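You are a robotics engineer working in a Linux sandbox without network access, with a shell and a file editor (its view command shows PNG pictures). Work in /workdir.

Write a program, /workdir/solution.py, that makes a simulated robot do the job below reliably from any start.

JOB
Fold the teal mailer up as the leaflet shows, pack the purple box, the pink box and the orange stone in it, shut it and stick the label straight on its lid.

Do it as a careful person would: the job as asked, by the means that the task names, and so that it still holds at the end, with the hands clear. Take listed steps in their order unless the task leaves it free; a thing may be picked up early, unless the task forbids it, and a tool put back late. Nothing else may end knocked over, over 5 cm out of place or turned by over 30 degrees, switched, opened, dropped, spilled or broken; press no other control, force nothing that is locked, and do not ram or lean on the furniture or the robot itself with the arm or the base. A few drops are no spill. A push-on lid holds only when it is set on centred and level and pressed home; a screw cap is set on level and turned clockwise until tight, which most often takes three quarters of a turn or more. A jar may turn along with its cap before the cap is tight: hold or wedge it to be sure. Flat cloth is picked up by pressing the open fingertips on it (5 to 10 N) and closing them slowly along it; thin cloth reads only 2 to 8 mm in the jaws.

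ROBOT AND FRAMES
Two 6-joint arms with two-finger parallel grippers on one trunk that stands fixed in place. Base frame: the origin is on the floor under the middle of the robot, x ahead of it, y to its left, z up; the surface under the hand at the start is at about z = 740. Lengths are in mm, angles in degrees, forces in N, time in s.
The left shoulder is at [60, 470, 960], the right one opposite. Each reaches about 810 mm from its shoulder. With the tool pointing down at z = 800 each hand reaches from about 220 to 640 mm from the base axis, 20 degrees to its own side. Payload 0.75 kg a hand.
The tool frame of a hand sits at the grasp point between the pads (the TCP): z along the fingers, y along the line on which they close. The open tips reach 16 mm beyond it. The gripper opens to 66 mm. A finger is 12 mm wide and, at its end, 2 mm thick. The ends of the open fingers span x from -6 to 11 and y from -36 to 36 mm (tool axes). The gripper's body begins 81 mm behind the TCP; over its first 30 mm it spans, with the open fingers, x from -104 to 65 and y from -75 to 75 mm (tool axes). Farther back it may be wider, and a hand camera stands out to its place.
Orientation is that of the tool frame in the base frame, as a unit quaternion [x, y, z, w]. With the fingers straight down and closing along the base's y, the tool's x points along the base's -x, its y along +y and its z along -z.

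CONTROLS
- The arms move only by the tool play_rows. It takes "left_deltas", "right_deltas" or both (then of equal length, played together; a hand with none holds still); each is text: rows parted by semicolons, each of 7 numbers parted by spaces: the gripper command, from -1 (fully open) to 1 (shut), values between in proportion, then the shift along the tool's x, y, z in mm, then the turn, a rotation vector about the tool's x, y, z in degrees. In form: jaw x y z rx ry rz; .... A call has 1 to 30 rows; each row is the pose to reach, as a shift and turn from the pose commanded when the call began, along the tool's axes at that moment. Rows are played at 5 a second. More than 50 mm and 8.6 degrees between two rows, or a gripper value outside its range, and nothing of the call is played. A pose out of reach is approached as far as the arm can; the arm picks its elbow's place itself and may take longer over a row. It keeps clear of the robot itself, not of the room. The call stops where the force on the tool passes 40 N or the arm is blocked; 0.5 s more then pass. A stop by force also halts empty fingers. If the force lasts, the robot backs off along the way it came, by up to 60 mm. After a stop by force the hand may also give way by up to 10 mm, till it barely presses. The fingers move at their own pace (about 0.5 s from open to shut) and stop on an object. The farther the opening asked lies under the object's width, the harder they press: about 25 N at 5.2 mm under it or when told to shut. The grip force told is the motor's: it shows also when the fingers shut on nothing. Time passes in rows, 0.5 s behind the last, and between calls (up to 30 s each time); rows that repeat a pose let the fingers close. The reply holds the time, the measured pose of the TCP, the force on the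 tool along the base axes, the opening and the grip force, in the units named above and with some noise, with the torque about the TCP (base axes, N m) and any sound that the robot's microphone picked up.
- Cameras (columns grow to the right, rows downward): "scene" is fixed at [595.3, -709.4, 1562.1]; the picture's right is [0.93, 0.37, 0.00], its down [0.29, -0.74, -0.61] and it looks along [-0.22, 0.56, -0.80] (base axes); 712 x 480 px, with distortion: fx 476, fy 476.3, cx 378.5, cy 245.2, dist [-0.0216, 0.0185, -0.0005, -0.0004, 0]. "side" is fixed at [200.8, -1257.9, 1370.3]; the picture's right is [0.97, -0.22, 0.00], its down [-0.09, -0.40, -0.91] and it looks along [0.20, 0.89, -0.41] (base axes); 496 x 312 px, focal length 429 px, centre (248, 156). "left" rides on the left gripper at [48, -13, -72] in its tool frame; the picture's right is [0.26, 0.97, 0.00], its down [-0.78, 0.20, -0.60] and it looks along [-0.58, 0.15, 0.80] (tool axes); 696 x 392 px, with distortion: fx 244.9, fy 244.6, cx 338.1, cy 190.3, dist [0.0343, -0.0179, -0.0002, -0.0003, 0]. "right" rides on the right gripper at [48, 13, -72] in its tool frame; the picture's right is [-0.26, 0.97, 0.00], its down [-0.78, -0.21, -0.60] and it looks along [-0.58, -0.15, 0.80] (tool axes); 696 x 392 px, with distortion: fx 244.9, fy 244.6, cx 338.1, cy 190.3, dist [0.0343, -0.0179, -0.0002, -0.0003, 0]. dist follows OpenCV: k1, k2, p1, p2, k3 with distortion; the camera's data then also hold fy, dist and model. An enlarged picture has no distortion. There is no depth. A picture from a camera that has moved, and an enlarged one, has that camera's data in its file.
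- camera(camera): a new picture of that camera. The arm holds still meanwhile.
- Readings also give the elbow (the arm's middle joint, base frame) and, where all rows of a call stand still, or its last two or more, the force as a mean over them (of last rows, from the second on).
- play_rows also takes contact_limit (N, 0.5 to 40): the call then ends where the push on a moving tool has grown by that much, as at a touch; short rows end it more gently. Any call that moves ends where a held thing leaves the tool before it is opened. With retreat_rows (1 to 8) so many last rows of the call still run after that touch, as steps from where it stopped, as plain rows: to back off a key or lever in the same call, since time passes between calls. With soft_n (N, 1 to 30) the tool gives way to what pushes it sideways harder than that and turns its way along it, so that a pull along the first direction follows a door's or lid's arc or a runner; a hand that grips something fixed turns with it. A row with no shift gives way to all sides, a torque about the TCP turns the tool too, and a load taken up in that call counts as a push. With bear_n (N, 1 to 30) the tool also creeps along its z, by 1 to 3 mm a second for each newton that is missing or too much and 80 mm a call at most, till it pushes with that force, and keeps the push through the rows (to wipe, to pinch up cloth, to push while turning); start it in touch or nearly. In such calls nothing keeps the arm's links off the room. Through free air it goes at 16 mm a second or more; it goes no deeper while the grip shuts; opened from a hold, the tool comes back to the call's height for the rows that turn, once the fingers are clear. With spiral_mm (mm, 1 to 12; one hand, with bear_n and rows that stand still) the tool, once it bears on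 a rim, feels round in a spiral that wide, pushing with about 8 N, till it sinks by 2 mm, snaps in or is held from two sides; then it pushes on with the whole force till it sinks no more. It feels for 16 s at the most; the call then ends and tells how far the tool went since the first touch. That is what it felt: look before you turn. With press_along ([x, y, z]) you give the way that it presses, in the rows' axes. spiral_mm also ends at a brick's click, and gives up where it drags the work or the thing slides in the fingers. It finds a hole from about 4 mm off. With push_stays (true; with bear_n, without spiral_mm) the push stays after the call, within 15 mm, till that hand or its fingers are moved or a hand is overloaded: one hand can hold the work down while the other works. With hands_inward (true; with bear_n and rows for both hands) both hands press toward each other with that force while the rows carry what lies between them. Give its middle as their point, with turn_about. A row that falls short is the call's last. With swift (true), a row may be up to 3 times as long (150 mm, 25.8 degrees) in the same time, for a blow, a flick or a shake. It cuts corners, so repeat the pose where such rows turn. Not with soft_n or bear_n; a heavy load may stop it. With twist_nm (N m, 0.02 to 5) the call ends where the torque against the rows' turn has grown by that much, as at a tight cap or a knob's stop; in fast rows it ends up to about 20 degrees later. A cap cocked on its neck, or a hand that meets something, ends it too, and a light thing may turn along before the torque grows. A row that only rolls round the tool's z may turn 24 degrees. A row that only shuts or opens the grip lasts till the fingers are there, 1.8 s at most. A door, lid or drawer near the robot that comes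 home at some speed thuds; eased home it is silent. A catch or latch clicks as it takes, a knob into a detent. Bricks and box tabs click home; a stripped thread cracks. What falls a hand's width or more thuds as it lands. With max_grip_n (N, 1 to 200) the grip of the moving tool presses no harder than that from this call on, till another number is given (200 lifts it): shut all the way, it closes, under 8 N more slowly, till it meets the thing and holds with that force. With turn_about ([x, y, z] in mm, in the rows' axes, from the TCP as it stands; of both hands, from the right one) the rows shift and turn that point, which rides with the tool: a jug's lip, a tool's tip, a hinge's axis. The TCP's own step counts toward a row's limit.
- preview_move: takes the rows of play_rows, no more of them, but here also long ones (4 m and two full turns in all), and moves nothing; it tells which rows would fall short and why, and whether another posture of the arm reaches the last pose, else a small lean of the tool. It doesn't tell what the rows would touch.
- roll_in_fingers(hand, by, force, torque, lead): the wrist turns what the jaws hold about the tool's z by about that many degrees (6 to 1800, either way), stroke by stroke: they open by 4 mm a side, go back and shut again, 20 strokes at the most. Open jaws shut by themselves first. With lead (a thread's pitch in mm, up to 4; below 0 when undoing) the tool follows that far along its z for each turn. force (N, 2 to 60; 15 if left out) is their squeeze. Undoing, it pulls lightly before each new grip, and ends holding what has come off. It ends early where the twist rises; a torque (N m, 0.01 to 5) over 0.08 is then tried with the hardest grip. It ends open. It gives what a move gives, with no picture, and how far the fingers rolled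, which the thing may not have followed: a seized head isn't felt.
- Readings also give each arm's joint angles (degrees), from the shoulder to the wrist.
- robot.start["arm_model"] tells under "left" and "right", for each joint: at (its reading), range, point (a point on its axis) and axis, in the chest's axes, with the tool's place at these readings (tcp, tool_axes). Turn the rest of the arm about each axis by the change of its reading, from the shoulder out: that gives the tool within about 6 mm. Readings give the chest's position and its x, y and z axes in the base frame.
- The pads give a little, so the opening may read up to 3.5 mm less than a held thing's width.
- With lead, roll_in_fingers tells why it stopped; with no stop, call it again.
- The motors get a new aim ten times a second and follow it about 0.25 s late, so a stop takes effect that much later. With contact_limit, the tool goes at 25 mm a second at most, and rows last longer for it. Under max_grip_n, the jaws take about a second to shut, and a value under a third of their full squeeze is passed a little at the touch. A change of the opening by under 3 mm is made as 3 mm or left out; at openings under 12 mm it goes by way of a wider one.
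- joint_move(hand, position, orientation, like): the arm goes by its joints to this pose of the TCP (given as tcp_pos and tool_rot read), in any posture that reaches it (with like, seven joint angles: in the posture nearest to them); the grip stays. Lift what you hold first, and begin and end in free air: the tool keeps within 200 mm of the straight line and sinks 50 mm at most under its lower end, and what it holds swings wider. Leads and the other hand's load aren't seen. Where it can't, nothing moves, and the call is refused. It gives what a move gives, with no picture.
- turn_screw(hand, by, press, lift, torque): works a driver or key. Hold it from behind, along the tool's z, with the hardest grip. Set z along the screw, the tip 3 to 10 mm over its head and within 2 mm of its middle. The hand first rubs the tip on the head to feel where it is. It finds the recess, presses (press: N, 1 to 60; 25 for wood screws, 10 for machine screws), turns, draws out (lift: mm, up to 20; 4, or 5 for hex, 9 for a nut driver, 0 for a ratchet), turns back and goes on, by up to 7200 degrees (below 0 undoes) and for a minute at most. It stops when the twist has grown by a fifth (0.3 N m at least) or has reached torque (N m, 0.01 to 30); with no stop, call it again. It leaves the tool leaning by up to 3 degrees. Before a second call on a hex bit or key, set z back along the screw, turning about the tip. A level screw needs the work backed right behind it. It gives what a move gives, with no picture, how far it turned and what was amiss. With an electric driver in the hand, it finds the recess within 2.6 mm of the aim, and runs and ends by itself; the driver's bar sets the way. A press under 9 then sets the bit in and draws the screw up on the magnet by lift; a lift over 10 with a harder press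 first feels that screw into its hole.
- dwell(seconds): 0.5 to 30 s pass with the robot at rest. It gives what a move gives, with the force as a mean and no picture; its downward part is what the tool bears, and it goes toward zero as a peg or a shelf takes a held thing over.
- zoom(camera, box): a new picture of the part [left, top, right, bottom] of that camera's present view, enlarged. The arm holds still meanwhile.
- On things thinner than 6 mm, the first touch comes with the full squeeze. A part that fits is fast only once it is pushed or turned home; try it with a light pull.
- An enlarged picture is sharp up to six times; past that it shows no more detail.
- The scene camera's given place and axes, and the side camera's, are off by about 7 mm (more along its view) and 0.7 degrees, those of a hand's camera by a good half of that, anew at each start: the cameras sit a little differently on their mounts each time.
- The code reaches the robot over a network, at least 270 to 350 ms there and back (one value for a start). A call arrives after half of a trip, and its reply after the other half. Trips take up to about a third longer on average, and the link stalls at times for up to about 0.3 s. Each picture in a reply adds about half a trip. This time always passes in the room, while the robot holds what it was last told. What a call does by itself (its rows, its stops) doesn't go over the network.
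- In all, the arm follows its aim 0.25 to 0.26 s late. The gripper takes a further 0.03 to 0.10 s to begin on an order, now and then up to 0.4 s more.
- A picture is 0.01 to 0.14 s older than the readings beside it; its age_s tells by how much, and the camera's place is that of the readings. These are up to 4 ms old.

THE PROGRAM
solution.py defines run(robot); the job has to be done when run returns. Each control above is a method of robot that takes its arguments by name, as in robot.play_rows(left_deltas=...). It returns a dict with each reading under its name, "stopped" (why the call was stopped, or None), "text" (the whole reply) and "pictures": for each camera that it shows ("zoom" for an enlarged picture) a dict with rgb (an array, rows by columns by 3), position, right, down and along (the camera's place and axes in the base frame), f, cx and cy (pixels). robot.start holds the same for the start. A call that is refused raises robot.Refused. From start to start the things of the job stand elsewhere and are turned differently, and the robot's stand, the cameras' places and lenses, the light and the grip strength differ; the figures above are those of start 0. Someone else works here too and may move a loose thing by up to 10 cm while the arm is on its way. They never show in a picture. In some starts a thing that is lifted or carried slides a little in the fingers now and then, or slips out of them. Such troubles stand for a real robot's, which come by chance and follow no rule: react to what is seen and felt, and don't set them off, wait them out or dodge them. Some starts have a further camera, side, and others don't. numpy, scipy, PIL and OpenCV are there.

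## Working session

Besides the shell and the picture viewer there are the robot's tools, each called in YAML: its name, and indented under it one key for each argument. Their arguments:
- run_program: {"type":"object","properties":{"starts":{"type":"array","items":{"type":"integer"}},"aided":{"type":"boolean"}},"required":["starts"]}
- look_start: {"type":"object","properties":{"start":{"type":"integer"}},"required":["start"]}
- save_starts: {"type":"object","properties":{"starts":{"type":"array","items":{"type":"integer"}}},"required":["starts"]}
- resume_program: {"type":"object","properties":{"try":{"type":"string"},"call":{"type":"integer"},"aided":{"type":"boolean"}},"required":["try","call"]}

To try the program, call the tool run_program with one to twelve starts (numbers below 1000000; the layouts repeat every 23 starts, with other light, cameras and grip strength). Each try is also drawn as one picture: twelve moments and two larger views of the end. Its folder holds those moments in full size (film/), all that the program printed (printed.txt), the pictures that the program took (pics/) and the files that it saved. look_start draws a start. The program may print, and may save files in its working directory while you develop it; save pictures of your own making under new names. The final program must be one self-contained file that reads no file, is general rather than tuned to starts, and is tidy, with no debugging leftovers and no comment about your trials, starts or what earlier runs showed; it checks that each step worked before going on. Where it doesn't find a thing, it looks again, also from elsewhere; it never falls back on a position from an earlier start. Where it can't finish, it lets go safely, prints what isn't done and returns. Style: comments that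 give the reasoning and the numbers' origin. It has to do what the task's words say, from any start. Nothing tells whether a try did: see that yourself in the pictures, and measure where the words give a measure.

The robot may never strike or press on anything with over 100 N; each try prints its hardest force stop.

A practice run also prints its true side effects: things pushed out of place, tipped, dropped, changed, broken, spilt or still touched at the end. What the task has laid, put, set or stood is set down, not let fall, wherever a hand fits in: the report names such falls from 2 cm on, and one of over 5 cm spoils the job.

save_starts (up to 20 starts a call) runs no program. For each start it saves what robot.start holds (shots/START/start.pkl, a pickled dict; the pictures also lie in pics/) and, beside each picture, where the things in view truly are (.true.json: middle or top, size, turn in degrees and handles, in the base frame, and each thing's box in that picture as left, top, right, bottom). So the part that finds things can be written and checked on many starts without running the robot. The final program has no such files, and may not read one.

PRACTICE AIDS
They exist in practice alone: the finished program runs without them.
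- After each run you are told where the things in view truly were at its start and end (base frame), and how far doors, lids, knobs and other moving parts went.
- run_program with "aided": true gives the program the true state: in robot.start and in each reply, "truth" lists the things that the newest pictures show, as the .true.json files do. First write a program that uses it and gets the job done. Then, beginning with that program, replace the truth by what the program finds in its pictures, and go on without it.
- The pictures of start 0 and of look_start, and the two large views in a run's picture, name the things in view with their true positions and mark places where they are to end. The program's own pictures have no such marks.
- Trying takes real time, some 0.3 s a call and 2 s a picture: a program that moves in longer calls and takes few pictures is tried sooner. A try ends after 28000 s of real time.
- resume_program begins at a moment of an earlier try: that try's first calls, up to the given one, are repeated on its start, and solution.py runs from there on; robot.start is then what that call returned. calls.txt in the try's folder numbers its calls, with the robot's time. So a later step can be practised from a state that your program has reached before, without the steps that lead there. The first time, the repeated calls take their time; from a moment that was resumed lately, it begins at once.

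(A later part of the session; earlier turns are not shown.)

```bash
cd /workdir; ls; ls src runs; wc -l src/*.py; cat src/a_base.py
```

```text
L
build.py
dev
lay.py
m.png
mont.py
off.py
pics
runs
shots
solution.py
src
start0
t1.py
t10.py
t11.py
t12.py
t13.py
t14.py
t15.py
t2.py
t3.py
t4.py
t5.py
t6.py
t7.py
t8.py
t9.py
x.py
runs:
003_start2
004_start0
005_start8
006_start3
007_start3
008_start22
009_start22
010_start22
011_start22
012_start22
013_start22
014_start22
015_start22
016_start22
017_start22
018_start22
019_start22
020_start22
021_start22
022_start22
023_start22
024_start22
025_start22
026_start22
027_start22
028_start22
029_start22

src:
a_base.py
b_see.py
c_cal.py
d_shape.py
e_fold.py
z_dev.py
  321 src/a_base.py
  275 src/b_see.py
  150 src/c_cal.py
   58 src/d_shape.py
   74 src/e_fold.py
   65 src/z_dev.py
  943 total
import cv2
import numpy as np
from scipy.optimize import least_squares
from scipy.spatial import ConvexHull
from scipy.spatial.transform import Rotation

TABLE = 740.0
SIDES = ("left", "right")
UP = np.array([0.0, 0.0, 1.0])


class GiveUp(Exception):
    """A step could not be done, even after trying again."""


# ---------------------------------------------------------------- geometry

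def vec(*v):
    return np.array(v, float)


def unit(v):
    v = np.asarray(v, float)
    return v / (np.linalg.norm(v) + 1e-12)


def cross(a, b):
    return np.array([a[1] * b[2] - a[2] * b[1], a[2] * b[0] - a[0] * b[2], a[0] * b[1] - a[1] * b[0]])


def sind(a):
    return np.sin(np.radians(a))


def cosd(a):
    return np.cos(np.radians(a))


def wrap(a, period=360.0):
    return (a + period / 2) % period - period / 2


def turned(v):
    """Rotation matrix of a rotation vector in degrees."""
    return cv2.Rodrigues(np.radians(np.asarray(v, float)))[0]


def turn_of(R):
    """Rotation vector, in degrees, of a rotation matrix."""
    return Rotation.from_matrix(R).as_rotvec(degrees=True)


def about_z(a):
    return turned([0, 0, a])


def nearest_rotation(M):
    u, _, v = np.linalg.svd(M)
    return u @ v


def tool_axes(z, y):
    """Tool orientation with the fingers along z that close as nearly along y as they can."""
    z = unit(z)
    y = unit(np.asarray(y, float) - z * np.dot(y, z))
    return np.column_stack([cross(y, z), y, z])


def jaw_for(opening):
    return float(np.clip(1 - opening / 33.0, -1, 1))


# ---------------------------------------------------------------- arms

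TIP = vec(2.3, 0, 16)            # the middle of the fingertips' ends in the tool frame
JOINTS = [0, 1, 3, 4, 5, 6]      # of the seven angles that are read, the third is a dummy

# What lies between the motors' readings and the true hand, and how large it may be (one sigma):
# joint zeros, play taken up by the load, play taken up by the last motion, the arm's foot
# (shift, turn), and the camera's seat on the hand (shift, turn).
ZERO, LOAD_PLAY, MOVE_PLAY, FOOT, SEAT = slice(0, 6), slice(6, 12), slice(12, 18), slice(18, 24), slice(24, 30)
ERROR_SIGMA = vec(1.5, 1.5, 1.5, 2.5, 3, 3, 0.01, 0.01, 0.01, 0.4, 0.4, 0.4, 0.3, 0.1, 0.1, 0.2, 0.2, 0.2,
                  10, 10, 10, 0.3, 0.3, 0.5, 4, 4, 4, 0.4, 0.4, 0.4)


# How hard each joint pushes per radian that it is held off its command (N m), from the force readings.
STIFFNESS = vec(60, 270, 260, 20, 70, 20)


class Arm:
    """One arm's kinematics, its calibration, and what was last commanded and read."""

    def __init__(self, side, start):
        self.side = side
        self.sign = 1 if side == "left" else -1
        model = start["arm_model"][side]
        chest = np.array(start["chest position"], float)
        self.home = np.array(model["at"], float)[JOINTS]
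        self.points = np.array(model["point"], float)[JOINTS] + chest
        self.axes = np.array([unit(a) for a in np.array(model["axis"], float)[JOINTS]])
        self.limits = np.array(model["range"], float)[JOINTS] + [3, -3]
        self.home_tcp = np.array(model["tcp"], float) + chest
        self.home_axes = nearest_rotation(np.array(model["tool_axes"], float).T)
        self.error = np.zeros(30)
        self.way = np.zeros(6)                   # the direction in which each joint last moved
        # Dry friction: a joint trails its command by this much, moving down and moving up.
        self.trail = np.array([[-0.3, -1.0, -0.6, -0.5, -0.5, -0.4], [0.3, 0.65, 0.65, 0.5, 0.5, 0.4]])
        self.q = self.home.copy()
        self.take(start)
        self.command = (self.tcp, self.tcp_axes)
        self.q_command = self.q.copy()
        self.q_aim = self.q.copy()
        self.jaw = jaw_for(self.opening)
        self.lens = vec(48.2, -12.8 * self.sign, -72.3)      # the hand camera in the tool frame
        self.lens_axes = nearest_rotation(np.array([[0.2564, -0.7758, -0.5765], [0.9665, 0.2058, 0.153], [0, -0.5965, 0.8026]]))
        if side == "right":
            self.lens_axes = np.diag([1, -1, 1]) @ self.lens_axes @ np.diag([-1, 1, 1])

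    def chain(self, q):
        """TCP, tool axes, and each joint's point and axis."""
        R, t = np.eye(3), np.zeros(3)
        points, axes = np.empty((6, 3)), np.empty((6, 3))
        for i in range(6):
            points[i], axes[i] = R @ self.points[i] + t, R @ self.axes[i]
            R = R @ turned(self.axes[i] * (q[i] - self.home[i]))
            t = points[i] - R @ self.points[i]
        return R @ self.home_tcp + t, R @ self.home_axes, points, axes

    def load_signs(self, q):
        """Which way the hand's weight pushes each joint (a soft sign of its torque)."""
        tcp, R, points, axes = self.chain(q)
        centre = tcp - 110 * R[:, 2] - 10 * R[:, 0]
        return np.tanh((np.cross(centre - points, -UP) * axes).sum(1) / 12)

    def true_pose(self, q, error=None, way=None, load=None):
        e = self.error if error is None else error
        way = self.way if way is None else way
        load = self.load_signs(q) if load is None else load
        tcp, R = self.chain(q + e[ZERO] + e[LOAD_PLAY] * load - e[MOVE_PLAY] * way)[:2]
        foot = turned(e[FOOT][3:])
        return self.points[0] + foot @ (tcp - self.points[0]) + e[FOOT][:3], foot @ R

    def solve(self, tcp, R, q):
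        """Joint angles near q at which the readings would give this pose, and the miss in mm."""
        q = np.array(q, float)
        for _ in range(40):
            t, Q, points, axes = self.chain(q)
            miss = np.r_[tcp - t, 200 * cv2.Rodrigues(R @ Q.T)[0].ravel()]
            if np.abs(miss).max() < 0.05:
                break
            J = np.vstack([np.cross(axes, t - points).T, 200 * axes.T])
            step = np.degrees(np.linalg.solve(J.T @ J + 20 * np.eye(6), J.T @ miss))
            before, q = q, np.clip(q + step * min(1, 20 / np.abs(step).max()), *self.limits.T)
            if np.abs(q - before).max() < 0.002:
                break
        return q, float(np.linalg.norm(miss))

    def solve_true(self, tcp, R, q):
        """Readings near q at which the hand truly has this pose."""
        e = self.error
        foot = turned(e[FOOT][3:])
        tcp = self.points[0] + foot.T @ (tcp - e[FOOT][:3] - self.points[0])
        q, miss = self.solve(tcp, foot.T @ R, q + e[ZERO])
        return q - e[ZERO] - e[LOAD_PLAY] * self.load_signs(q), miss

    def take(self, reply):
        side = self.side
        self.tcp = np.array(reply[side + "_tcp_pos"], float)
        self.tcp_axes = Rotation.from_quat(reply[side + "_tool_rot"]).as_matrix()
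        self.force = np.array(reply[side + "_ft_force"], float)
        self.opening = float(reply[side + "_opening"])
        # The pose is read more finely than the joint angles are.
        q = self.solve(self.tcp, self.tcp_axes, np.array(reply[side + "_joint angles"], float)[JOINTS])[0]
        self.way = np.clip(self.way + (q - self.q) / 0.3 * (np.abs(q - self.q) > 0.06), -1, 1)
        self.q = q

    def camera_pose(self, q, error=None, way=None, load=None):
        seat = (self.error if error is None else error)[SEAT]
        tcp, R = self.true_pose(q, error, way, load)
        return tcp + R @ (self.lens + seat[:3]), R @ turned(seat[3:]) @ self.lens_axes

    def tip(self):
        """Where the point between the fingertips truly is, and the tool's axes."""
        tcp, R = self.true_pose(self.q)
        return tcp + R @ TIP, R

    def aim(self):
        """Where the fingertips were last sent."""
        tcp, R = self.true_pose(self.q_aim, way=np.zeros(6))
        return tcp + R @ TIP, R

    def posture(self, tip, R, q=None):
        return self.solve_true(tip - R @ TIP, R, self.q if q is None else q)

    def compliance(self, q):
        """How far the tip moves (mm) and the tool turns (degrees) for each newton on the tip."""
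        tcp, R, points, axes = self.chain(q)
        lever = np.cross(axes, tcp + R @ TIP - points)
        bend = lever / 1000 / STIFFNESS[:, None]
        return lever.T @ bend, np.degrees(axes.T @ bend)

    def pushing(self, station, force):
        """The station to aim at so that the tips, held back at this one, push with the force."""
        shift, turn = self.compliance(self.posture(*station[:2], self.q_aim)[0])
        return (station[0] + shift @ force, turned(turn @ force) @ station[1]) + tuple(station[2:])


class Rig:
    """The robot, moved in true fingertip poses."""

    def __init__(self, robot):
        self.robot = robot
        self.arms = {side: Arm(side, robot.start) for side in SIDES}
        self.reply = robot.start

    def call(self, name, **arguments):
        self.reply = getattr(self.robot, name)(**arguments)
        if "left_tcp_pos" in self.reply:
            for arm in self.arms.values():
                arm.take(self.reply)
        return self.reply

    def joint_path(self, arm, stations, step, turn):
        """Joint angles and jaw, row by row, through stations (tip, axes[, jaw]) on straight lines."""
        (tip, R), q, jaw, rows = arm.aim(), arm.q_aim, arm.jaw, []
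        for station in stations:
            goal, Q = np.asarray(station[0], float), station[1]
            jaw = station[2] if len(station) > 2 else jaw
            swing = turn_of(R.T @ Q)
            n = max(1, int(np.ceil(max(np.linalg.norm(goal - tip) / step, np.linalg.norm(swing) / turn) - 0.01)))
            for f in np.arange(1, n + 1) / n:
                q, miss = arm.posture(tip + (goal - tip) * f, R @ turned(swing * f), q)
                if miss > 6:
                    raise GiveUp(f"the {arm.side} hand cannot reach {np.round(goal)}")
                rows.append((q, jaw))
            tip, R = goal, Q
        return rows

    def move(self, left=None, right=None, step=30.0, turn=6.0, settle=0, **options):
        """Lead the fingertips through stations. Returns False where the robot stopped short."""
        paths = {side: self.joint_path(self.arms[side], stations, step, turn)
                 for side, stations in zip(SIDES, (left, right)) if stations}
        done = self.play(paths, **options)
        for _ in range(settle if done else 0):
            off = {side: [path[-1]] for side, path in paths.items() if self.lag(side) > 1.2}
            if not off:
                break
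            done = self.play(off, from_reading=True)
        return done

    def lag(self, side):
        arm = self.arms[side]
        return float(np.linalg.norm(arm.tip()[0] - arm.aim()[0]))

    def play(self, paths, from_reading=False, free=True, **options):
        """Play joint paths, leading each joint by what its friction will cost."""
        count = max(len(path) for path in paths.values())
        commands, ways = {}, {}
        for side, path in paths.items():
            arm = self.arms[side]
            path = path + [path[-1]] * (count - len(path))
            last = arm.q - arm.error[MOVE_PLAY] * arm.way if from_reading else arm.q_aim
            lead, way, run = arm.q_command - last, np.zeros(6), np.zeros(6)
            commands[side] = []
            for q, jaw in path:
                change = q - last
                moving = np.abs(change) > 0.06
                run = np.where(moving, np.where(np.sign(change) == way, run, 0) + np.abs(change), run)
                way = np.where(moving, np.sign(change), way)
                last = np.where(moving, q, last)
                lead = np.where(moving, np.where(way > 0, arm.trail[1], arm.trail[0]) + arm.error[MOVE_PLAY] * way, lead)
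                commands[side].append((q, last + lead, jaw))
            ways[side] = way * (run > 1.5)
        rows = self.within_limits(commands)
        for first in range(0, len(next(iter(rows.values()))), 30):
            if not self.send({side: r[first:first + 30] for side, r in rows.items()}, options):
                return False
        for side, way in ways.items() if free else ():
            arm = self.arms[side]
            for j in np.flatnonzero(way):
                k = int(way[j] > 0)
                arm.trail[k, j] += 0.25 * np.clip(arm.q_command[j] - arm.q[j] - arm.trail[k, j], -0.3, 0.3)
        return True

    def within_limits(self, commands):
        """Rows as (aim, command, jaw, TCP, axes), split where a step would pass 50 mm or 8.6 degrees."""
        rows = {side: [] for side in commands}
        before = {side: (self.arms[side].q_aim, self.arms[side].q_command) + self.arms[side].command for side in commands}
        for k in range(len(next(iter(commands.values())))):
            parts = 1
            for side in commands:
                tcp, R = self.arms[side].chain(commands[side][k][1])[:2]
                parts = max(parts, np.linalg.norm(tcp - before[side][2]) / 44,
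                            np.linalg.norm(turn_of(before[side][3].T @ R)) / 7.6)
            parts = int(np.ceil(parts))
            for side in commands:
                aim, command, jaw = commands[side][k]
                old_aim, old, old_tcp, old_R = before[side]
                tcp, R = self.arms[side].chain(command)[:2]
                for f in np.arange(1, parts + 1) / parts:
                    rows[side].append((old_aim + f * (aim - old_aim), old + f * (command - old), jaw,
                                       old_tcp + f * (tcp - old_tcp), old_R @ turned(f * turn_of(old_R.T @ R))))
                before[side] = (aim, command, tcp, R)
        return rows

    def send(self, rows, options):
        texts = {}
        for side, part in rows.items():
            tcp, R = self.arms[side].command
            texts[side + "_deltas"] = "; ".join(
                " ".join(f"{v:.3f}" for v in np.r_[jaw, R.T @ (p - tcp), turn_of(R.T @ Q)]) for _, _, jaw, p, Q in part)
        reply = self.call("play_rows", **texts, **options)
        short = bool(reply["stopped"]) or "out of reach" in reply["text"]
        for side, part in rows.items():
            arm = self.arms[side]
            arm.q_aim, arm.q_command, arm.jaw = part[-1][:3]
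            arm.command = part[-1][3:]
            if short:
                # The robot has set its command back to about where the tool is.
                arm.command, arm.q_command, arm.q_aim = (arm.tcp, arm.tcp_axes), arm.q.copy(), arm.q.copy()
        return not short
```

```bash
cd /workdir; cat src/b_see.py src/c_cal.py
```

```text
# ---------------------------------------------------------------- pictures

class View:
    """A picture with its camera. p and R (right, down, along) are the best known true pose."""

    def __init__(self, picture):
        self.rgb = np.asarray(picture["rgb"])[..., :3]
        self.p = np.array(picture["position"], float)
        self.R = nearest_rotation(np.column_stack([picture["right"], picture["down"], picture["along"]]).astype(float))
        self.f = vec(picture["f"], picture.get("fy", picture["f"]))
        self.centre = vec(picture["cx"], picture["cy"]) - 0.5
        self.dist = np.array(picture.get("dist", np.zeros(5)), float)
        smooth = cv2.GaussianBlur(self.rgb.astype(np.float32), (0, 0), 0.6)
        red, green, blue = smooth[..., 0], smooth[..., 1], smooth[..., 2]
        # The card has half as much red as green and blue, under any of the lights; greys give 0.
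        self.teal = (0.7 * green + 0.3 * blue - red) / (green + red + 30)
        self.bright = smooth.max(2)
        self.red = red

    def project(self, points, p=None, R=None):
        local = (points - (self.p if p is None else p)) @ (self.R if R is None else R)
        depth = np.maximum(local[..., 2], 1e-3)
        x, y = local[..., 0] / depth, local[..., 1] / depth
        k1, k2, p1, p2, k3 = self.dist
        r = np.minimum(x * x + y * y, 3.2)       # beyond the picture's corners the polynomial folds back
        gain = 1 + r * (k1 + r * (k2 + r * k3))
        return np.stack([x * gain + 2 * p1 * x * y + p2 * (r + 2 * x * x),
                         y * gain + p1 * (r + 2 * y * y) + 2 * p2 * x * y], -1) * self.f + self.centre

    def rays(self, pixels):
        K = np.array([[self.f[0], 0, self.centre[0]], [0, self.f[1], self.centre[1]], [0, 0, 1]])
        flat = cv2.undistortPoints(np.asarray(pixels, float).reshape(-1, 1, 2), K, self.dist)[:, 0]
        return np.c_[flat, np.ones(len(flat))] @ self.R.T

    def on_plane(self, pixels, z):
        rays = self.rays(pixels)
        return self.p + rays * ((z - self.p[2]) / np.minimum(rays[:, 2:], -1e-3))


def sample(image, pixels):
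    """Bilinear lookup; NaN outside the picture."""
    pixels = np.clip(pixels, -1e4, 1e4).astype(np.float32)
    shape = pixels.shape[:-1]
    if pixels.size == 0:
        return np.zeros(shape + image.shape[2:], np.float32)
    grid = pixels if pixels.ndim == 3 else pixels.reshape(-1, 1, 2)
    found = cv2.remap(image.astype(np.float32, copy=False), grid, None, cv2.INTER_LINEAR, borderValue=(np.nan,) * 4)
    return found.reshape(shape + image.shape[2:])


# ---------------------------------------------------------------- the mailer

# The blank in its own frame: origin in the middle of the floor panel, X to the right along the
# box, Y towards the lid. Measured on rectified pictures of the flat card, which is 3 mm thick.
CARD = 3.0
HALF_X, HALF_Y, WALL = 93.3, 52.6, 58.0


def mirrored(half):
    return half + [(-x, y) for x, y in half[::-1] if x]


def panels():
    """name: (parent, a point on its crease, the way from the crease into the panel, outline)."""
    made = {
        "floor": (None, (0, 0), (0, 1), mirrored([(HALF_X, -HALF_Y), (HALF_X, HALF_Y)])),
        "front": ("floor", (0, -HALF_Y), (0, -1), mirrored([(0, -100), (7, -103), (10, -110), (91, -110), (91, -HALF_Y)])),
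        "back": ("floor", (0, HALF_Y), (0, 1), mirrored([(91, HALF_Y), (91, 111.5)])),
        "lid": ("back", (0, 110.7), (0, 1), mirrored([(83, 111.5), (83, 213)])),
        "flap": ("lid", (0, 211.7), (0, 1), mirrored([(78, 213), (78, 240), (76, 250), (71, 257.5), (63, 262.5), (54, 264)])),
    }
    ear = [(91, 55), (135, 55), (139.5, 59), (139.5, 93), (114, 108), (91, 108.5)]
    for s, tag in ((-1, "L"), (1, "R")):
        for name, parent, crease, outline in (
                ("front ear", "front", 90.0, [(x, -y) for x, y in ear]),
                ("back ear", "back", 90.0, ear),
                ("wing", "lid", 82.0, [(83, 113), (100, 118.5), (110, 126.5), (120, 139), (132, 157), (132, 189), (83, 205)]),
                ("outer", "floor", HALF_X, [(HALF_X, -54), (152.5, -54), (152.5, 54), (HALF_X, 54)]),
                ("top", "outer " + tag, 151.3, [(152.5, -50), (158.2, -49.7), (158.2, 49.7), (152.5, 50)]),
                ("inner", "top " + tag, 158.2, [(158.2, -49.7), (215.2, -46.7), (215.2, 46.7), (158.2, 49.7)])):
            made[f"{name} {tag}"] = (parent, (s * crease, 0), (s, 0), [(s * x, y) for x, y in outline])
    return {name: (parent, vec(*at, 0), vec(*way, 0), np.array(outline, float))
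            for name, (parent, at, way, outline) in made.items()}


PANELS = panels()


def rim_samples():
    """Points every 4 mm round each panel: panel name, point, outward normal, and whether the edge is cut."""
    found = {}
    for name, (_, _, _, outline) in PANELS.items():
        turn = np.sign(cv2.contourArea(outline.astype(np.float32), True))
        points, normals = [], []
        for a, b in zip(outline, np.roll(outline, -1, 0)):
            length = np.linalg.norm(b - a)
            if length >= 7:
                along = (b - a) / length
                for t in np.linspace(2.5, length - 2.5, max(1, int(length / 4))):
                    points.append(np.r_[a + along * t, 0])
                    normals.append(vec(along[1], -along[0], 0) * turn)
        found[name] = np.array(points), np.array(normals)
    return found


RIMS = rim_samples()


class Mailer:
    """Where the mailer lies and how far each crease is folded."""

    def __init__(self, x, y, yaw, angles=None):
        self.x, self.y, self.yaw = x, y, yaw
        self.angles = dict(angles or {name: 0.0 for name in PANELS if name != "floor"})

    def copy(self, **changes):
        made = Mailer(self.x, self.y, self.yaw, self.angles)
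        made.__dict__.update(changes)
        return made

    def folded(self, angles):
        return Mailer(self.x, self.y, self.yaw, {**self.angles, **angles})

    @property
    def axes(self):
        return about_z(self.yaw)

    def at(self, x, y, z):
        """A point of the box's frame (z above the table) in the robot's frame."""
        return self.axes @ vec(x, y, z) + vec(self.x, self.y, TABLE)

    def local(self, point):
        return (np.asarray(point, float) - vec(self.x, self.y, TABLE)) @ self.axes

    def frames(self):
        """For each panel the rotation and shift that take the flat blank's mid-plane to its place."""
        frames = {"floor": (self.axes, vec(self.x, self.y, TABLE + CARD / 2))}
        for name, (parent, crease, way, _) in PANELS.items():
            if parent:
                R, t = frames[parent]
                fold = turned(cross(way, UP) * self.angles[name])
                frames[name] = (R @ fold, t + R @ (crease - fold @ crease))
        return frames

    def on(self, name, x, y, z=0.0):
        """Where the blank's point (x, y) on this panel is, z off its mid-plane towards the inner face."""
        R, t = self.frames()[name]
        return R @ vec(x, y, z) + t


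def inside(outline, points):
    """Which of the 2D points lie in the polygon."""
    a, b = outline, np.roll(outline, -1, 0)
    x, y = points[:, :1], points[:, 1:2]
    straddles = (a[:, 1] > y) != (b[:, 1] > y)
    with np.errstate(divide="ignore", invalid="ignore"):
        beyond = x < a[:, 0] + (y - a[:, 1]) * (b[:, 0] - a[:, 0]) / (b[:, 1] - a[:, 1])
    return (straddles & beyond).sum(1) % 2 == 1


def card_along(frames, eye, points):
    """How far along the ray from the eye through each point (1 = the point) the first panel lies."""
    first = np.full(len(points), np.inf)
    for name, (R, t) in frames.items():
        origin, rays = (eye - t) @ R, (points - eye) @ R
        outline = PANELS[name][3]
        for face in (-CARD / 2, CARD / 2):
            with np.errstate(divide="ignore", invalid="ignore"):
                reach = (face - origin[2]) / rays[:, 2]
            hits = origin[:2] + rays[:, :2] * reach[:, None]
            near = np.flatnonzero((reach > 0) & (reach < first) & (hits > outline.min(0)).all(1) & (hits < outline.max(0)).all(1))
            near = near[inside(outline, hits[near])]
            first[near] = reach[near]
    return first


def outline_points(mailer, view, p, R):
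    """The points of the card's faces that lie on its outline in this view.

    Returns their panel's name, their place on the blank, their pixels and the outline's normal there."""
    frames = mailer.frames()
    names, spots, points, normals, tangents = [], [], [], [], []
    for name, (Q, t) in frames.items():
        rim, out = RIMS[name]
        rim = rim + UP * CARD / 2 * np.sign((p - t) @ Q[:, 2])
        names += [name] * len(rim)
        spots.append(rim)
        points.append(rim @ Q.T + t)
        normals.append(out @ Q.T)
        tangents.append(np.cross(out, UP) @ Q.T)
    names, spots, points, normals, tangents = np.array(names), *map(np.vstack, (spots, points, normals, tangents))
    pixels = view.project(points, p, R)
    height, width = view.teal.shape
    keep = ((points - p) @ R[:, 2] > 25) & (pixels > 4).all(1) & (pixels < (width - 5, height - 5)).all(1)
    names, spots, points, normals, tangents, pixels = (a[keep] for a in (names, spots, points, normals, tangents, pixels))
    sight = points - p
    sight /= np.linalg.norm(sight, axis=1)[:, None]
    side = np.cross(tangents, sight)
    side /= np.linalg.norm(side, axis=1)[:, None] + 1e-9
    facing = (side * normals).sum(1)
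    side *= np.sign(facing)[:, None]
    keep = (np.abs(facing) > 0.15) & np.isinf(card_along(frames, p, points + 4 * side))
    along = view.project(points + 0.5 * tangents, p, R) - pixels
    across = np.c_[along[:, 1], -along[:, 0]] / (np.linalg.norm(along, axis=1)[:, None] + 1e-9)
    across *= np.sign((across * (view.project(points + 0.5 * side, p, R) - pixels)).sum(1))[:, None]
    return names[keep], spots[keep], pixels[keep], across[keep]


def teal_edges(view, pixels, across, reach):
    """Along each normal the nearest strong step from teal to something that is not the (black) robot."""
    steps = np.arange(-reach - 4, reach + 4.1, 0.5)
    line = pixels[:, None] + across[:, None] * steps[None, :, None]
    teal, red = sample(view.teal, line), sample(view.red, line)
    drop = np.nan_to_num(teal[:, 6:-10] - teal[:, 10:-6])
    clean = (teal[:, 2:-14] > 0.13) & (teal[:, 14:-2] < 0.08) & (red[:, 16:] > 62)
    rank = np.where(clean, drop * (1 - 0.4 * np.abs(steps[8:-8]) / reach), 0)
    best, rows = rank.argmax(1), np.arange(len(pixels))
    window = np.clip(best[:, None] + np.arange(-3, 4), 0, drop.shape[1] - 1)
    weight = np.maximum(drop[rows[:, None], window], 0) ** 2 + 1e-9
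    offset = (weight * steps[8:-8][window]).sum(1) / weight.sum(1)
    return pixels + across * offset[:, None], rank[rows, best] > 0.05


def fit_mailer(mailer, views, loose, camera_sigma, reaches=(24, 14, 8, 5, 3, 3)):
    """Fit the mailer's outline to the views.

    loose maps "x", "y", "yaw" and crease names to how far each may be off (one sigma); each camera may be
    off by camera_sigma (mm, degrees). Returns the fitted mailer, the cameras' poses, and details of the fit."""
    keys = list(loose)
    sigma = np.r_[[loose[k] for k in keys], np.tile(np.repeat(camera_sigma, 3), len(views))]
    x = np.zeros(len(sigma))

    def state(x):
        made = mailer.copy()
        for key, change in zip(keys, x):
            if key in made.angles:
                made.angles[key] += change
            else:
                setattr(made, key, getattr(made, key) + change)
        shifts = x[len(keys):].reshape(-1, 6)
        return made, [(v.p + d[:3], turned(d[3:]) @ v.R) for v, d in zip(views, shifts)]

    def misses(x, matches):
        made, poses = state(x)
        frames = made.frames()
        out = []
        for view, pose, (groups, spots, target, across) in zip(views, poses, matches):
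            points = np.empty_like(spots)
            for name, rows in groups.items():
                points[rows] = spots[rows] @ frames[name][0].T + frames[name][1]
            out.append(((view.project(points, *pose) - target) * across).sum(1))
        return np.concatenate(out)

    for reach in reaches:
        made, poses = state(x)
        matches, expected = [], 0
        for view, pose in zip(views, poses):
            names, spots, pixels, across = outline_points(made, view, *pose)
            target, seen = teal_edges(view, pixels, across, reach)
            expected += int((sample(view.red, pixels + 3 * across) > 62).sum() + (sample(view.teal, pixels + 3 * across) > 0.13).sum())
            groups = {name: np.flatnonzero(names[seen] == name) for name in set(names[seen])}
            matches.append((groups, spots[seen], target[seen], across[seen]))
        scale = max(0.7, reach / 5)
        for _ in range(2):
            miss = misses(x, matches)
            J = np.column_stack([(misses(x + d, matches) - miss) / 0.02 for d in 0.02 * np.eye(len(x))])
            # Neighbouring points err alike, so a point counts as much as a pixel error of twice the scale.
            weight = 1 / (1 + (miss / scale) ** 2) / (2 * scale) ** 2
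            information = (J.T * weight) @ J
            x = x - np.linalg.solve(information + np.diag(sigma ** -2.0), (J.T * weight) @ miss + x / sigma ** 2)
    good = int((np.abs(misses(x, matches)) < 1.5).sum())
    spread = np.sqrt(np.diag(np.linalg.inv(information + np.diag(sigma ** -2.0))))
    return (*state(x), dict(good=good, share=good / max(expected, 1), information=information, spread=dict(zip(keys, spread))))


# ---------------------------------------------------------------- finding the blank, calibrating the arms

def plan_view(view, image, z, cell, x_range=(100, 900), y_range=(-800, 700)):
    """An image laid out on a level plane: rows run along x, columns along y."""
    x, y = np.meshgrid(np.arange(*x_range, cell), np.arange(*y_range, cell), indexing="ij")
    points = np.stack([x, y, np.full(x.shape, z)], -1).astype(float)
    ahead = (points - view.p) @ view.R[:, 2] > 0.45 * np.linalg.norm(points - view.p, axis=-1)
    return sample(image, np.where(ahead[..., None], view.project(points), -99)), points


def find_blank(views):
    """Search every place and turn for the flat blank. Returns it and the share of it that was matched."""
    cell, half = 5, 60
    evidence = 0
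    for view in views:
        teal, points = plan_view(view, view.teal, TABLE + CARD, cell)
        red = plan_view(view, view.red, TABLE + CARD, cell)[0]
        evidence = evidence + np.where(teal > 0.13, 1.0, np.where(red > 75, -1.0, 0.0))
    evidence = np.clip(evidence, -1, 1).astype(np.float32)
    best = (-np.inf, None)
    for yaw in range(0, 360, 4):
        shape = np.zeros((2 * half + 1,) * 2, np.uint8)
        for _, _, _, outline in PANELS.values():
            cv2.fillPoly(shape, [np.round((outline @ about_z(yaw)[:2, :2].T)[:, ::-1] / cell + half).astype(np.int32)], 1)
        template = 2.0 * shape - cv2.dilate(shape, np.ones((9, 9), np.uint8))
        score = cv2.filter2D(evidence, -1, template.astype(np.float32), borderType=cv2.BORDER_CONSTANT)
        at = np.unravel_index(score.argmax(), score.shape)
        if score[at] / shape.sum() > best[0]:
            best = (score[at] / shape.sum(), Mailer(*points[at][:2], wrap(yaw)))
    return best[1], best[0]


def finger_wire(opening):
    """Points on the outline of the last 25 mm of both fingers, as the hand camera sees them, and points just past them."""
    edges = (((12.4, 12.8, -9), (7.2, 2.2, 16), 7), ((7.2, 0, 16), (-2.5, 0, 16), 3), ((-2.5, 0, 16), (-11.1, 2.3, -9), 7))
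    points, beyond = [], []
    for s in (-1, 1):
        for a, b, count in edges:
            a, b = (vec(v[0], s * (v[1] + opening / 2), v[2]) for v in (a, b))
            for f in np.linspace(0.15, 0.85, count) if count > 3 else (0.35, 0.55, 0.75):
                points.append(a + (b - a) * f)
                beyond.append(points[-1] + 0.3 * s * unit(b - a))
    return np.array(points), np.array(beyond)


def camera_seat(arm, views):
    """How far the hand camera sits from its nominal place, from the open fingers' outline in its pictures."""
    view = views[0]
    image = np.mean([v.bright for v in views], 0)       # the fingers stay, the background averages out
    points, beyond = finger_wire(66)

    def pixels(shift):
        return view.project(points - shift, arm.lens, arm.lens_axes)

    along = view.project(beyond, arm.lens, arm.lens_axes) - pixels(0)
    out = np.c_[-along[:, 1], along[:, 0]] / np.linalg.norm(along, axis=1)[:, None]
    grid = np.stack(np.meshgrid(*[np.arange(-13.0, 14)] * 3), -1).reshape(-1, 1, 3)
    tone = np.log(image + 15)
    contrast = np.clip(sample(tone, pixels(grid) + 2 * out) - sample(tone, pixels(grid) - 2 * out), -0.5, 0.7)
    shift = grid[np.argmax(contrast.mean(1) - 2e-4 * (grid[:, 0] ** 2).sum(1)), 0]
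    steps = np.arange(-4, 4.1, 0.25)
    for _ in range(3):
        line = sample(image, pixels(shift)[:, None] + out[:, None] * steps[None, :, None])
        rise = np.maximum(line[:, 8:] - line[:, :-8], 0) ** 4 + 1e-6
        target = pixels(shift) + out * ((rise * steps[4:-4]).sum(1) / rise.sum(1))[:, None]
        shift = least_squares(lambda d: np.r_[((pixels(d) - target) * out).sum(1), 0.05 * d], shift, loss="soft_l1", f_scale=0.4).x
    return shift


class Sighting:
    """A hand camera's pose relative to the mailer, with the arm's readings at that moment."""

    def __init__(self, arm, mailer, pose, information):
        self.side, self.q, self.way, self.load = arm.side, arm.q.copy(), arm.way.copy(), arm.load_signs(arm.q)
        self.p, self.R = mailer.local(pose[0]), mailer.axes.T @ pose[1]
        into = np.kron(np.eye(2), mailer.axes)
        # What the error model leaves unexplained is about 0.7 mm and 0.15 degrees.
        covariance = np.linalg.inv(into.T @ information @ into + 1e-4 * np.eye(6)) + np.diag([0.5] * 3 + [0.02] * 3)
        self.whiten = np.linalg.cholesky(np.linalg.inv(covariance)).T


def calibrate(arms, mailer, sightings, seats):
    """Fit both arms' errors and the mailer's place to the sightings. Returns the mailer and each sighting's misfit."""
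    sigma = {side: ERROR_SIGMA.copy() for side in SIDES}
    prior = {side: np.zeros(30) for side in SIDES}
    for side, seat in seats.items():
        prior[side][SEAT][:3], sigma[side][SEAT][:3] = seat, 0.4

    def misses(side, error, place):
        placed = Mailer(*place)
        out = [(error - prior[side]) / sigma[side]]
        for s in sightings:
            if s.side == side:
                p, R = arms[side].camera_pose(s.q, error, s.way, s.load)
                out.append(s.whiten @ np.r_[placed.local(p) - s.p, np.degrees(cv2.Rodrigues(placed.axes.T @ R @ s.R.T)[0].ravel())])
        return np.concatenate(out)

    x = np.r_[arms["left"].error, arms["right"].error, mailer.x, mailer.y, mailer.yaw]
    for _ in range(4):
        normal, gradient, misfit = np.eye(63) * 1e-4, np.zeros(63), []
        for k, side in enumerate(SIDES):
            columns = np.r_[30 * k:30 * k + 30, 60:63]
            own = x[columns]
            miss = misses(side, own[:30], own[30:])
            J = np.column_stack([(misses(side, (own + d)[:30], (own + d)[30:]) - miss) / 0.01 for d in 0.01 * np.eye(33)])
            size = np.sqrt((miss[30:].reshape(-1, 6) ** 2).mean(1))
            weight = np.r_[np.ones(30), np.repeat(1 / np.maximum(size / 1.5, 1), 6)]
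            normal[np.ix_(columns, columns)] += (J.T * weight) @ J
            gradient[columns] += (J.T * weight) @ miss
            misfit += list(size)
        x = x - np.linalg.solve(normal, gradient)
    arms["left"].error, arms["right"].error = x[:30], x[30:60]
    return mailer.copy(x=x[60], y=x[61], yaw=x[62]), np.array(misfit)


class Eyes(Rig):
    """The robot with its cameras."""

    def __init__(self, robot):
        super().__init__(robot)
        self.fixed = {}          # the fixed cameras' corrected poses
        self.mailer = None

    def look(self, camera, box=None):
        if box is None:
            view = View(self.call("camera", camera=camera)["pictures"][camera])
        else:
            view = View(self.call("zoom", camera=camera, box=[int(v) for v in box])["pictures"]["zoom"])
        if camera in SIDES:
            view.p, view.R = self.arms[camera].camera_pose(self.arms[camera].q)
        elif camera in self.fixed:
            view.p, view.R = self.fixed[camera]
        return view

    def rest(self, side):
        """The hand's station beside the work, high and out of the cameras' way."""
        return vec(300, 400 * self.arms[side].sign, 1000), tool_axes(-UP, vec(0, 1, 0)), -1

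    def sight(self, side, sightings):
        """Take a hand picture of the flat blank and note where it was taken from."""
        arm, view = self.arms[side], self.look(side)
        wide = sum(s.side == side for s in sightings) < 3
        tries = [self.mailer] + ([find_blank([view])[0]] if wide else [])
        fits = [(fit_mailer(m, [view], {}, (12, 4), (40, 28, 20, 14, 8, 5, 3, 3) if wide else (20, 14, 8, 5, 3, 3)), m) for m in tries]
        (_, poses, fit), placed = max(fits, key=lambda f: f[0][2]["good"])
        if fit["good"] >= 60 and fit["share"] > 0.6:
            sightings.append(Sighting(arm, placed, poses[0], fit["information"]))
        return view, fit
```

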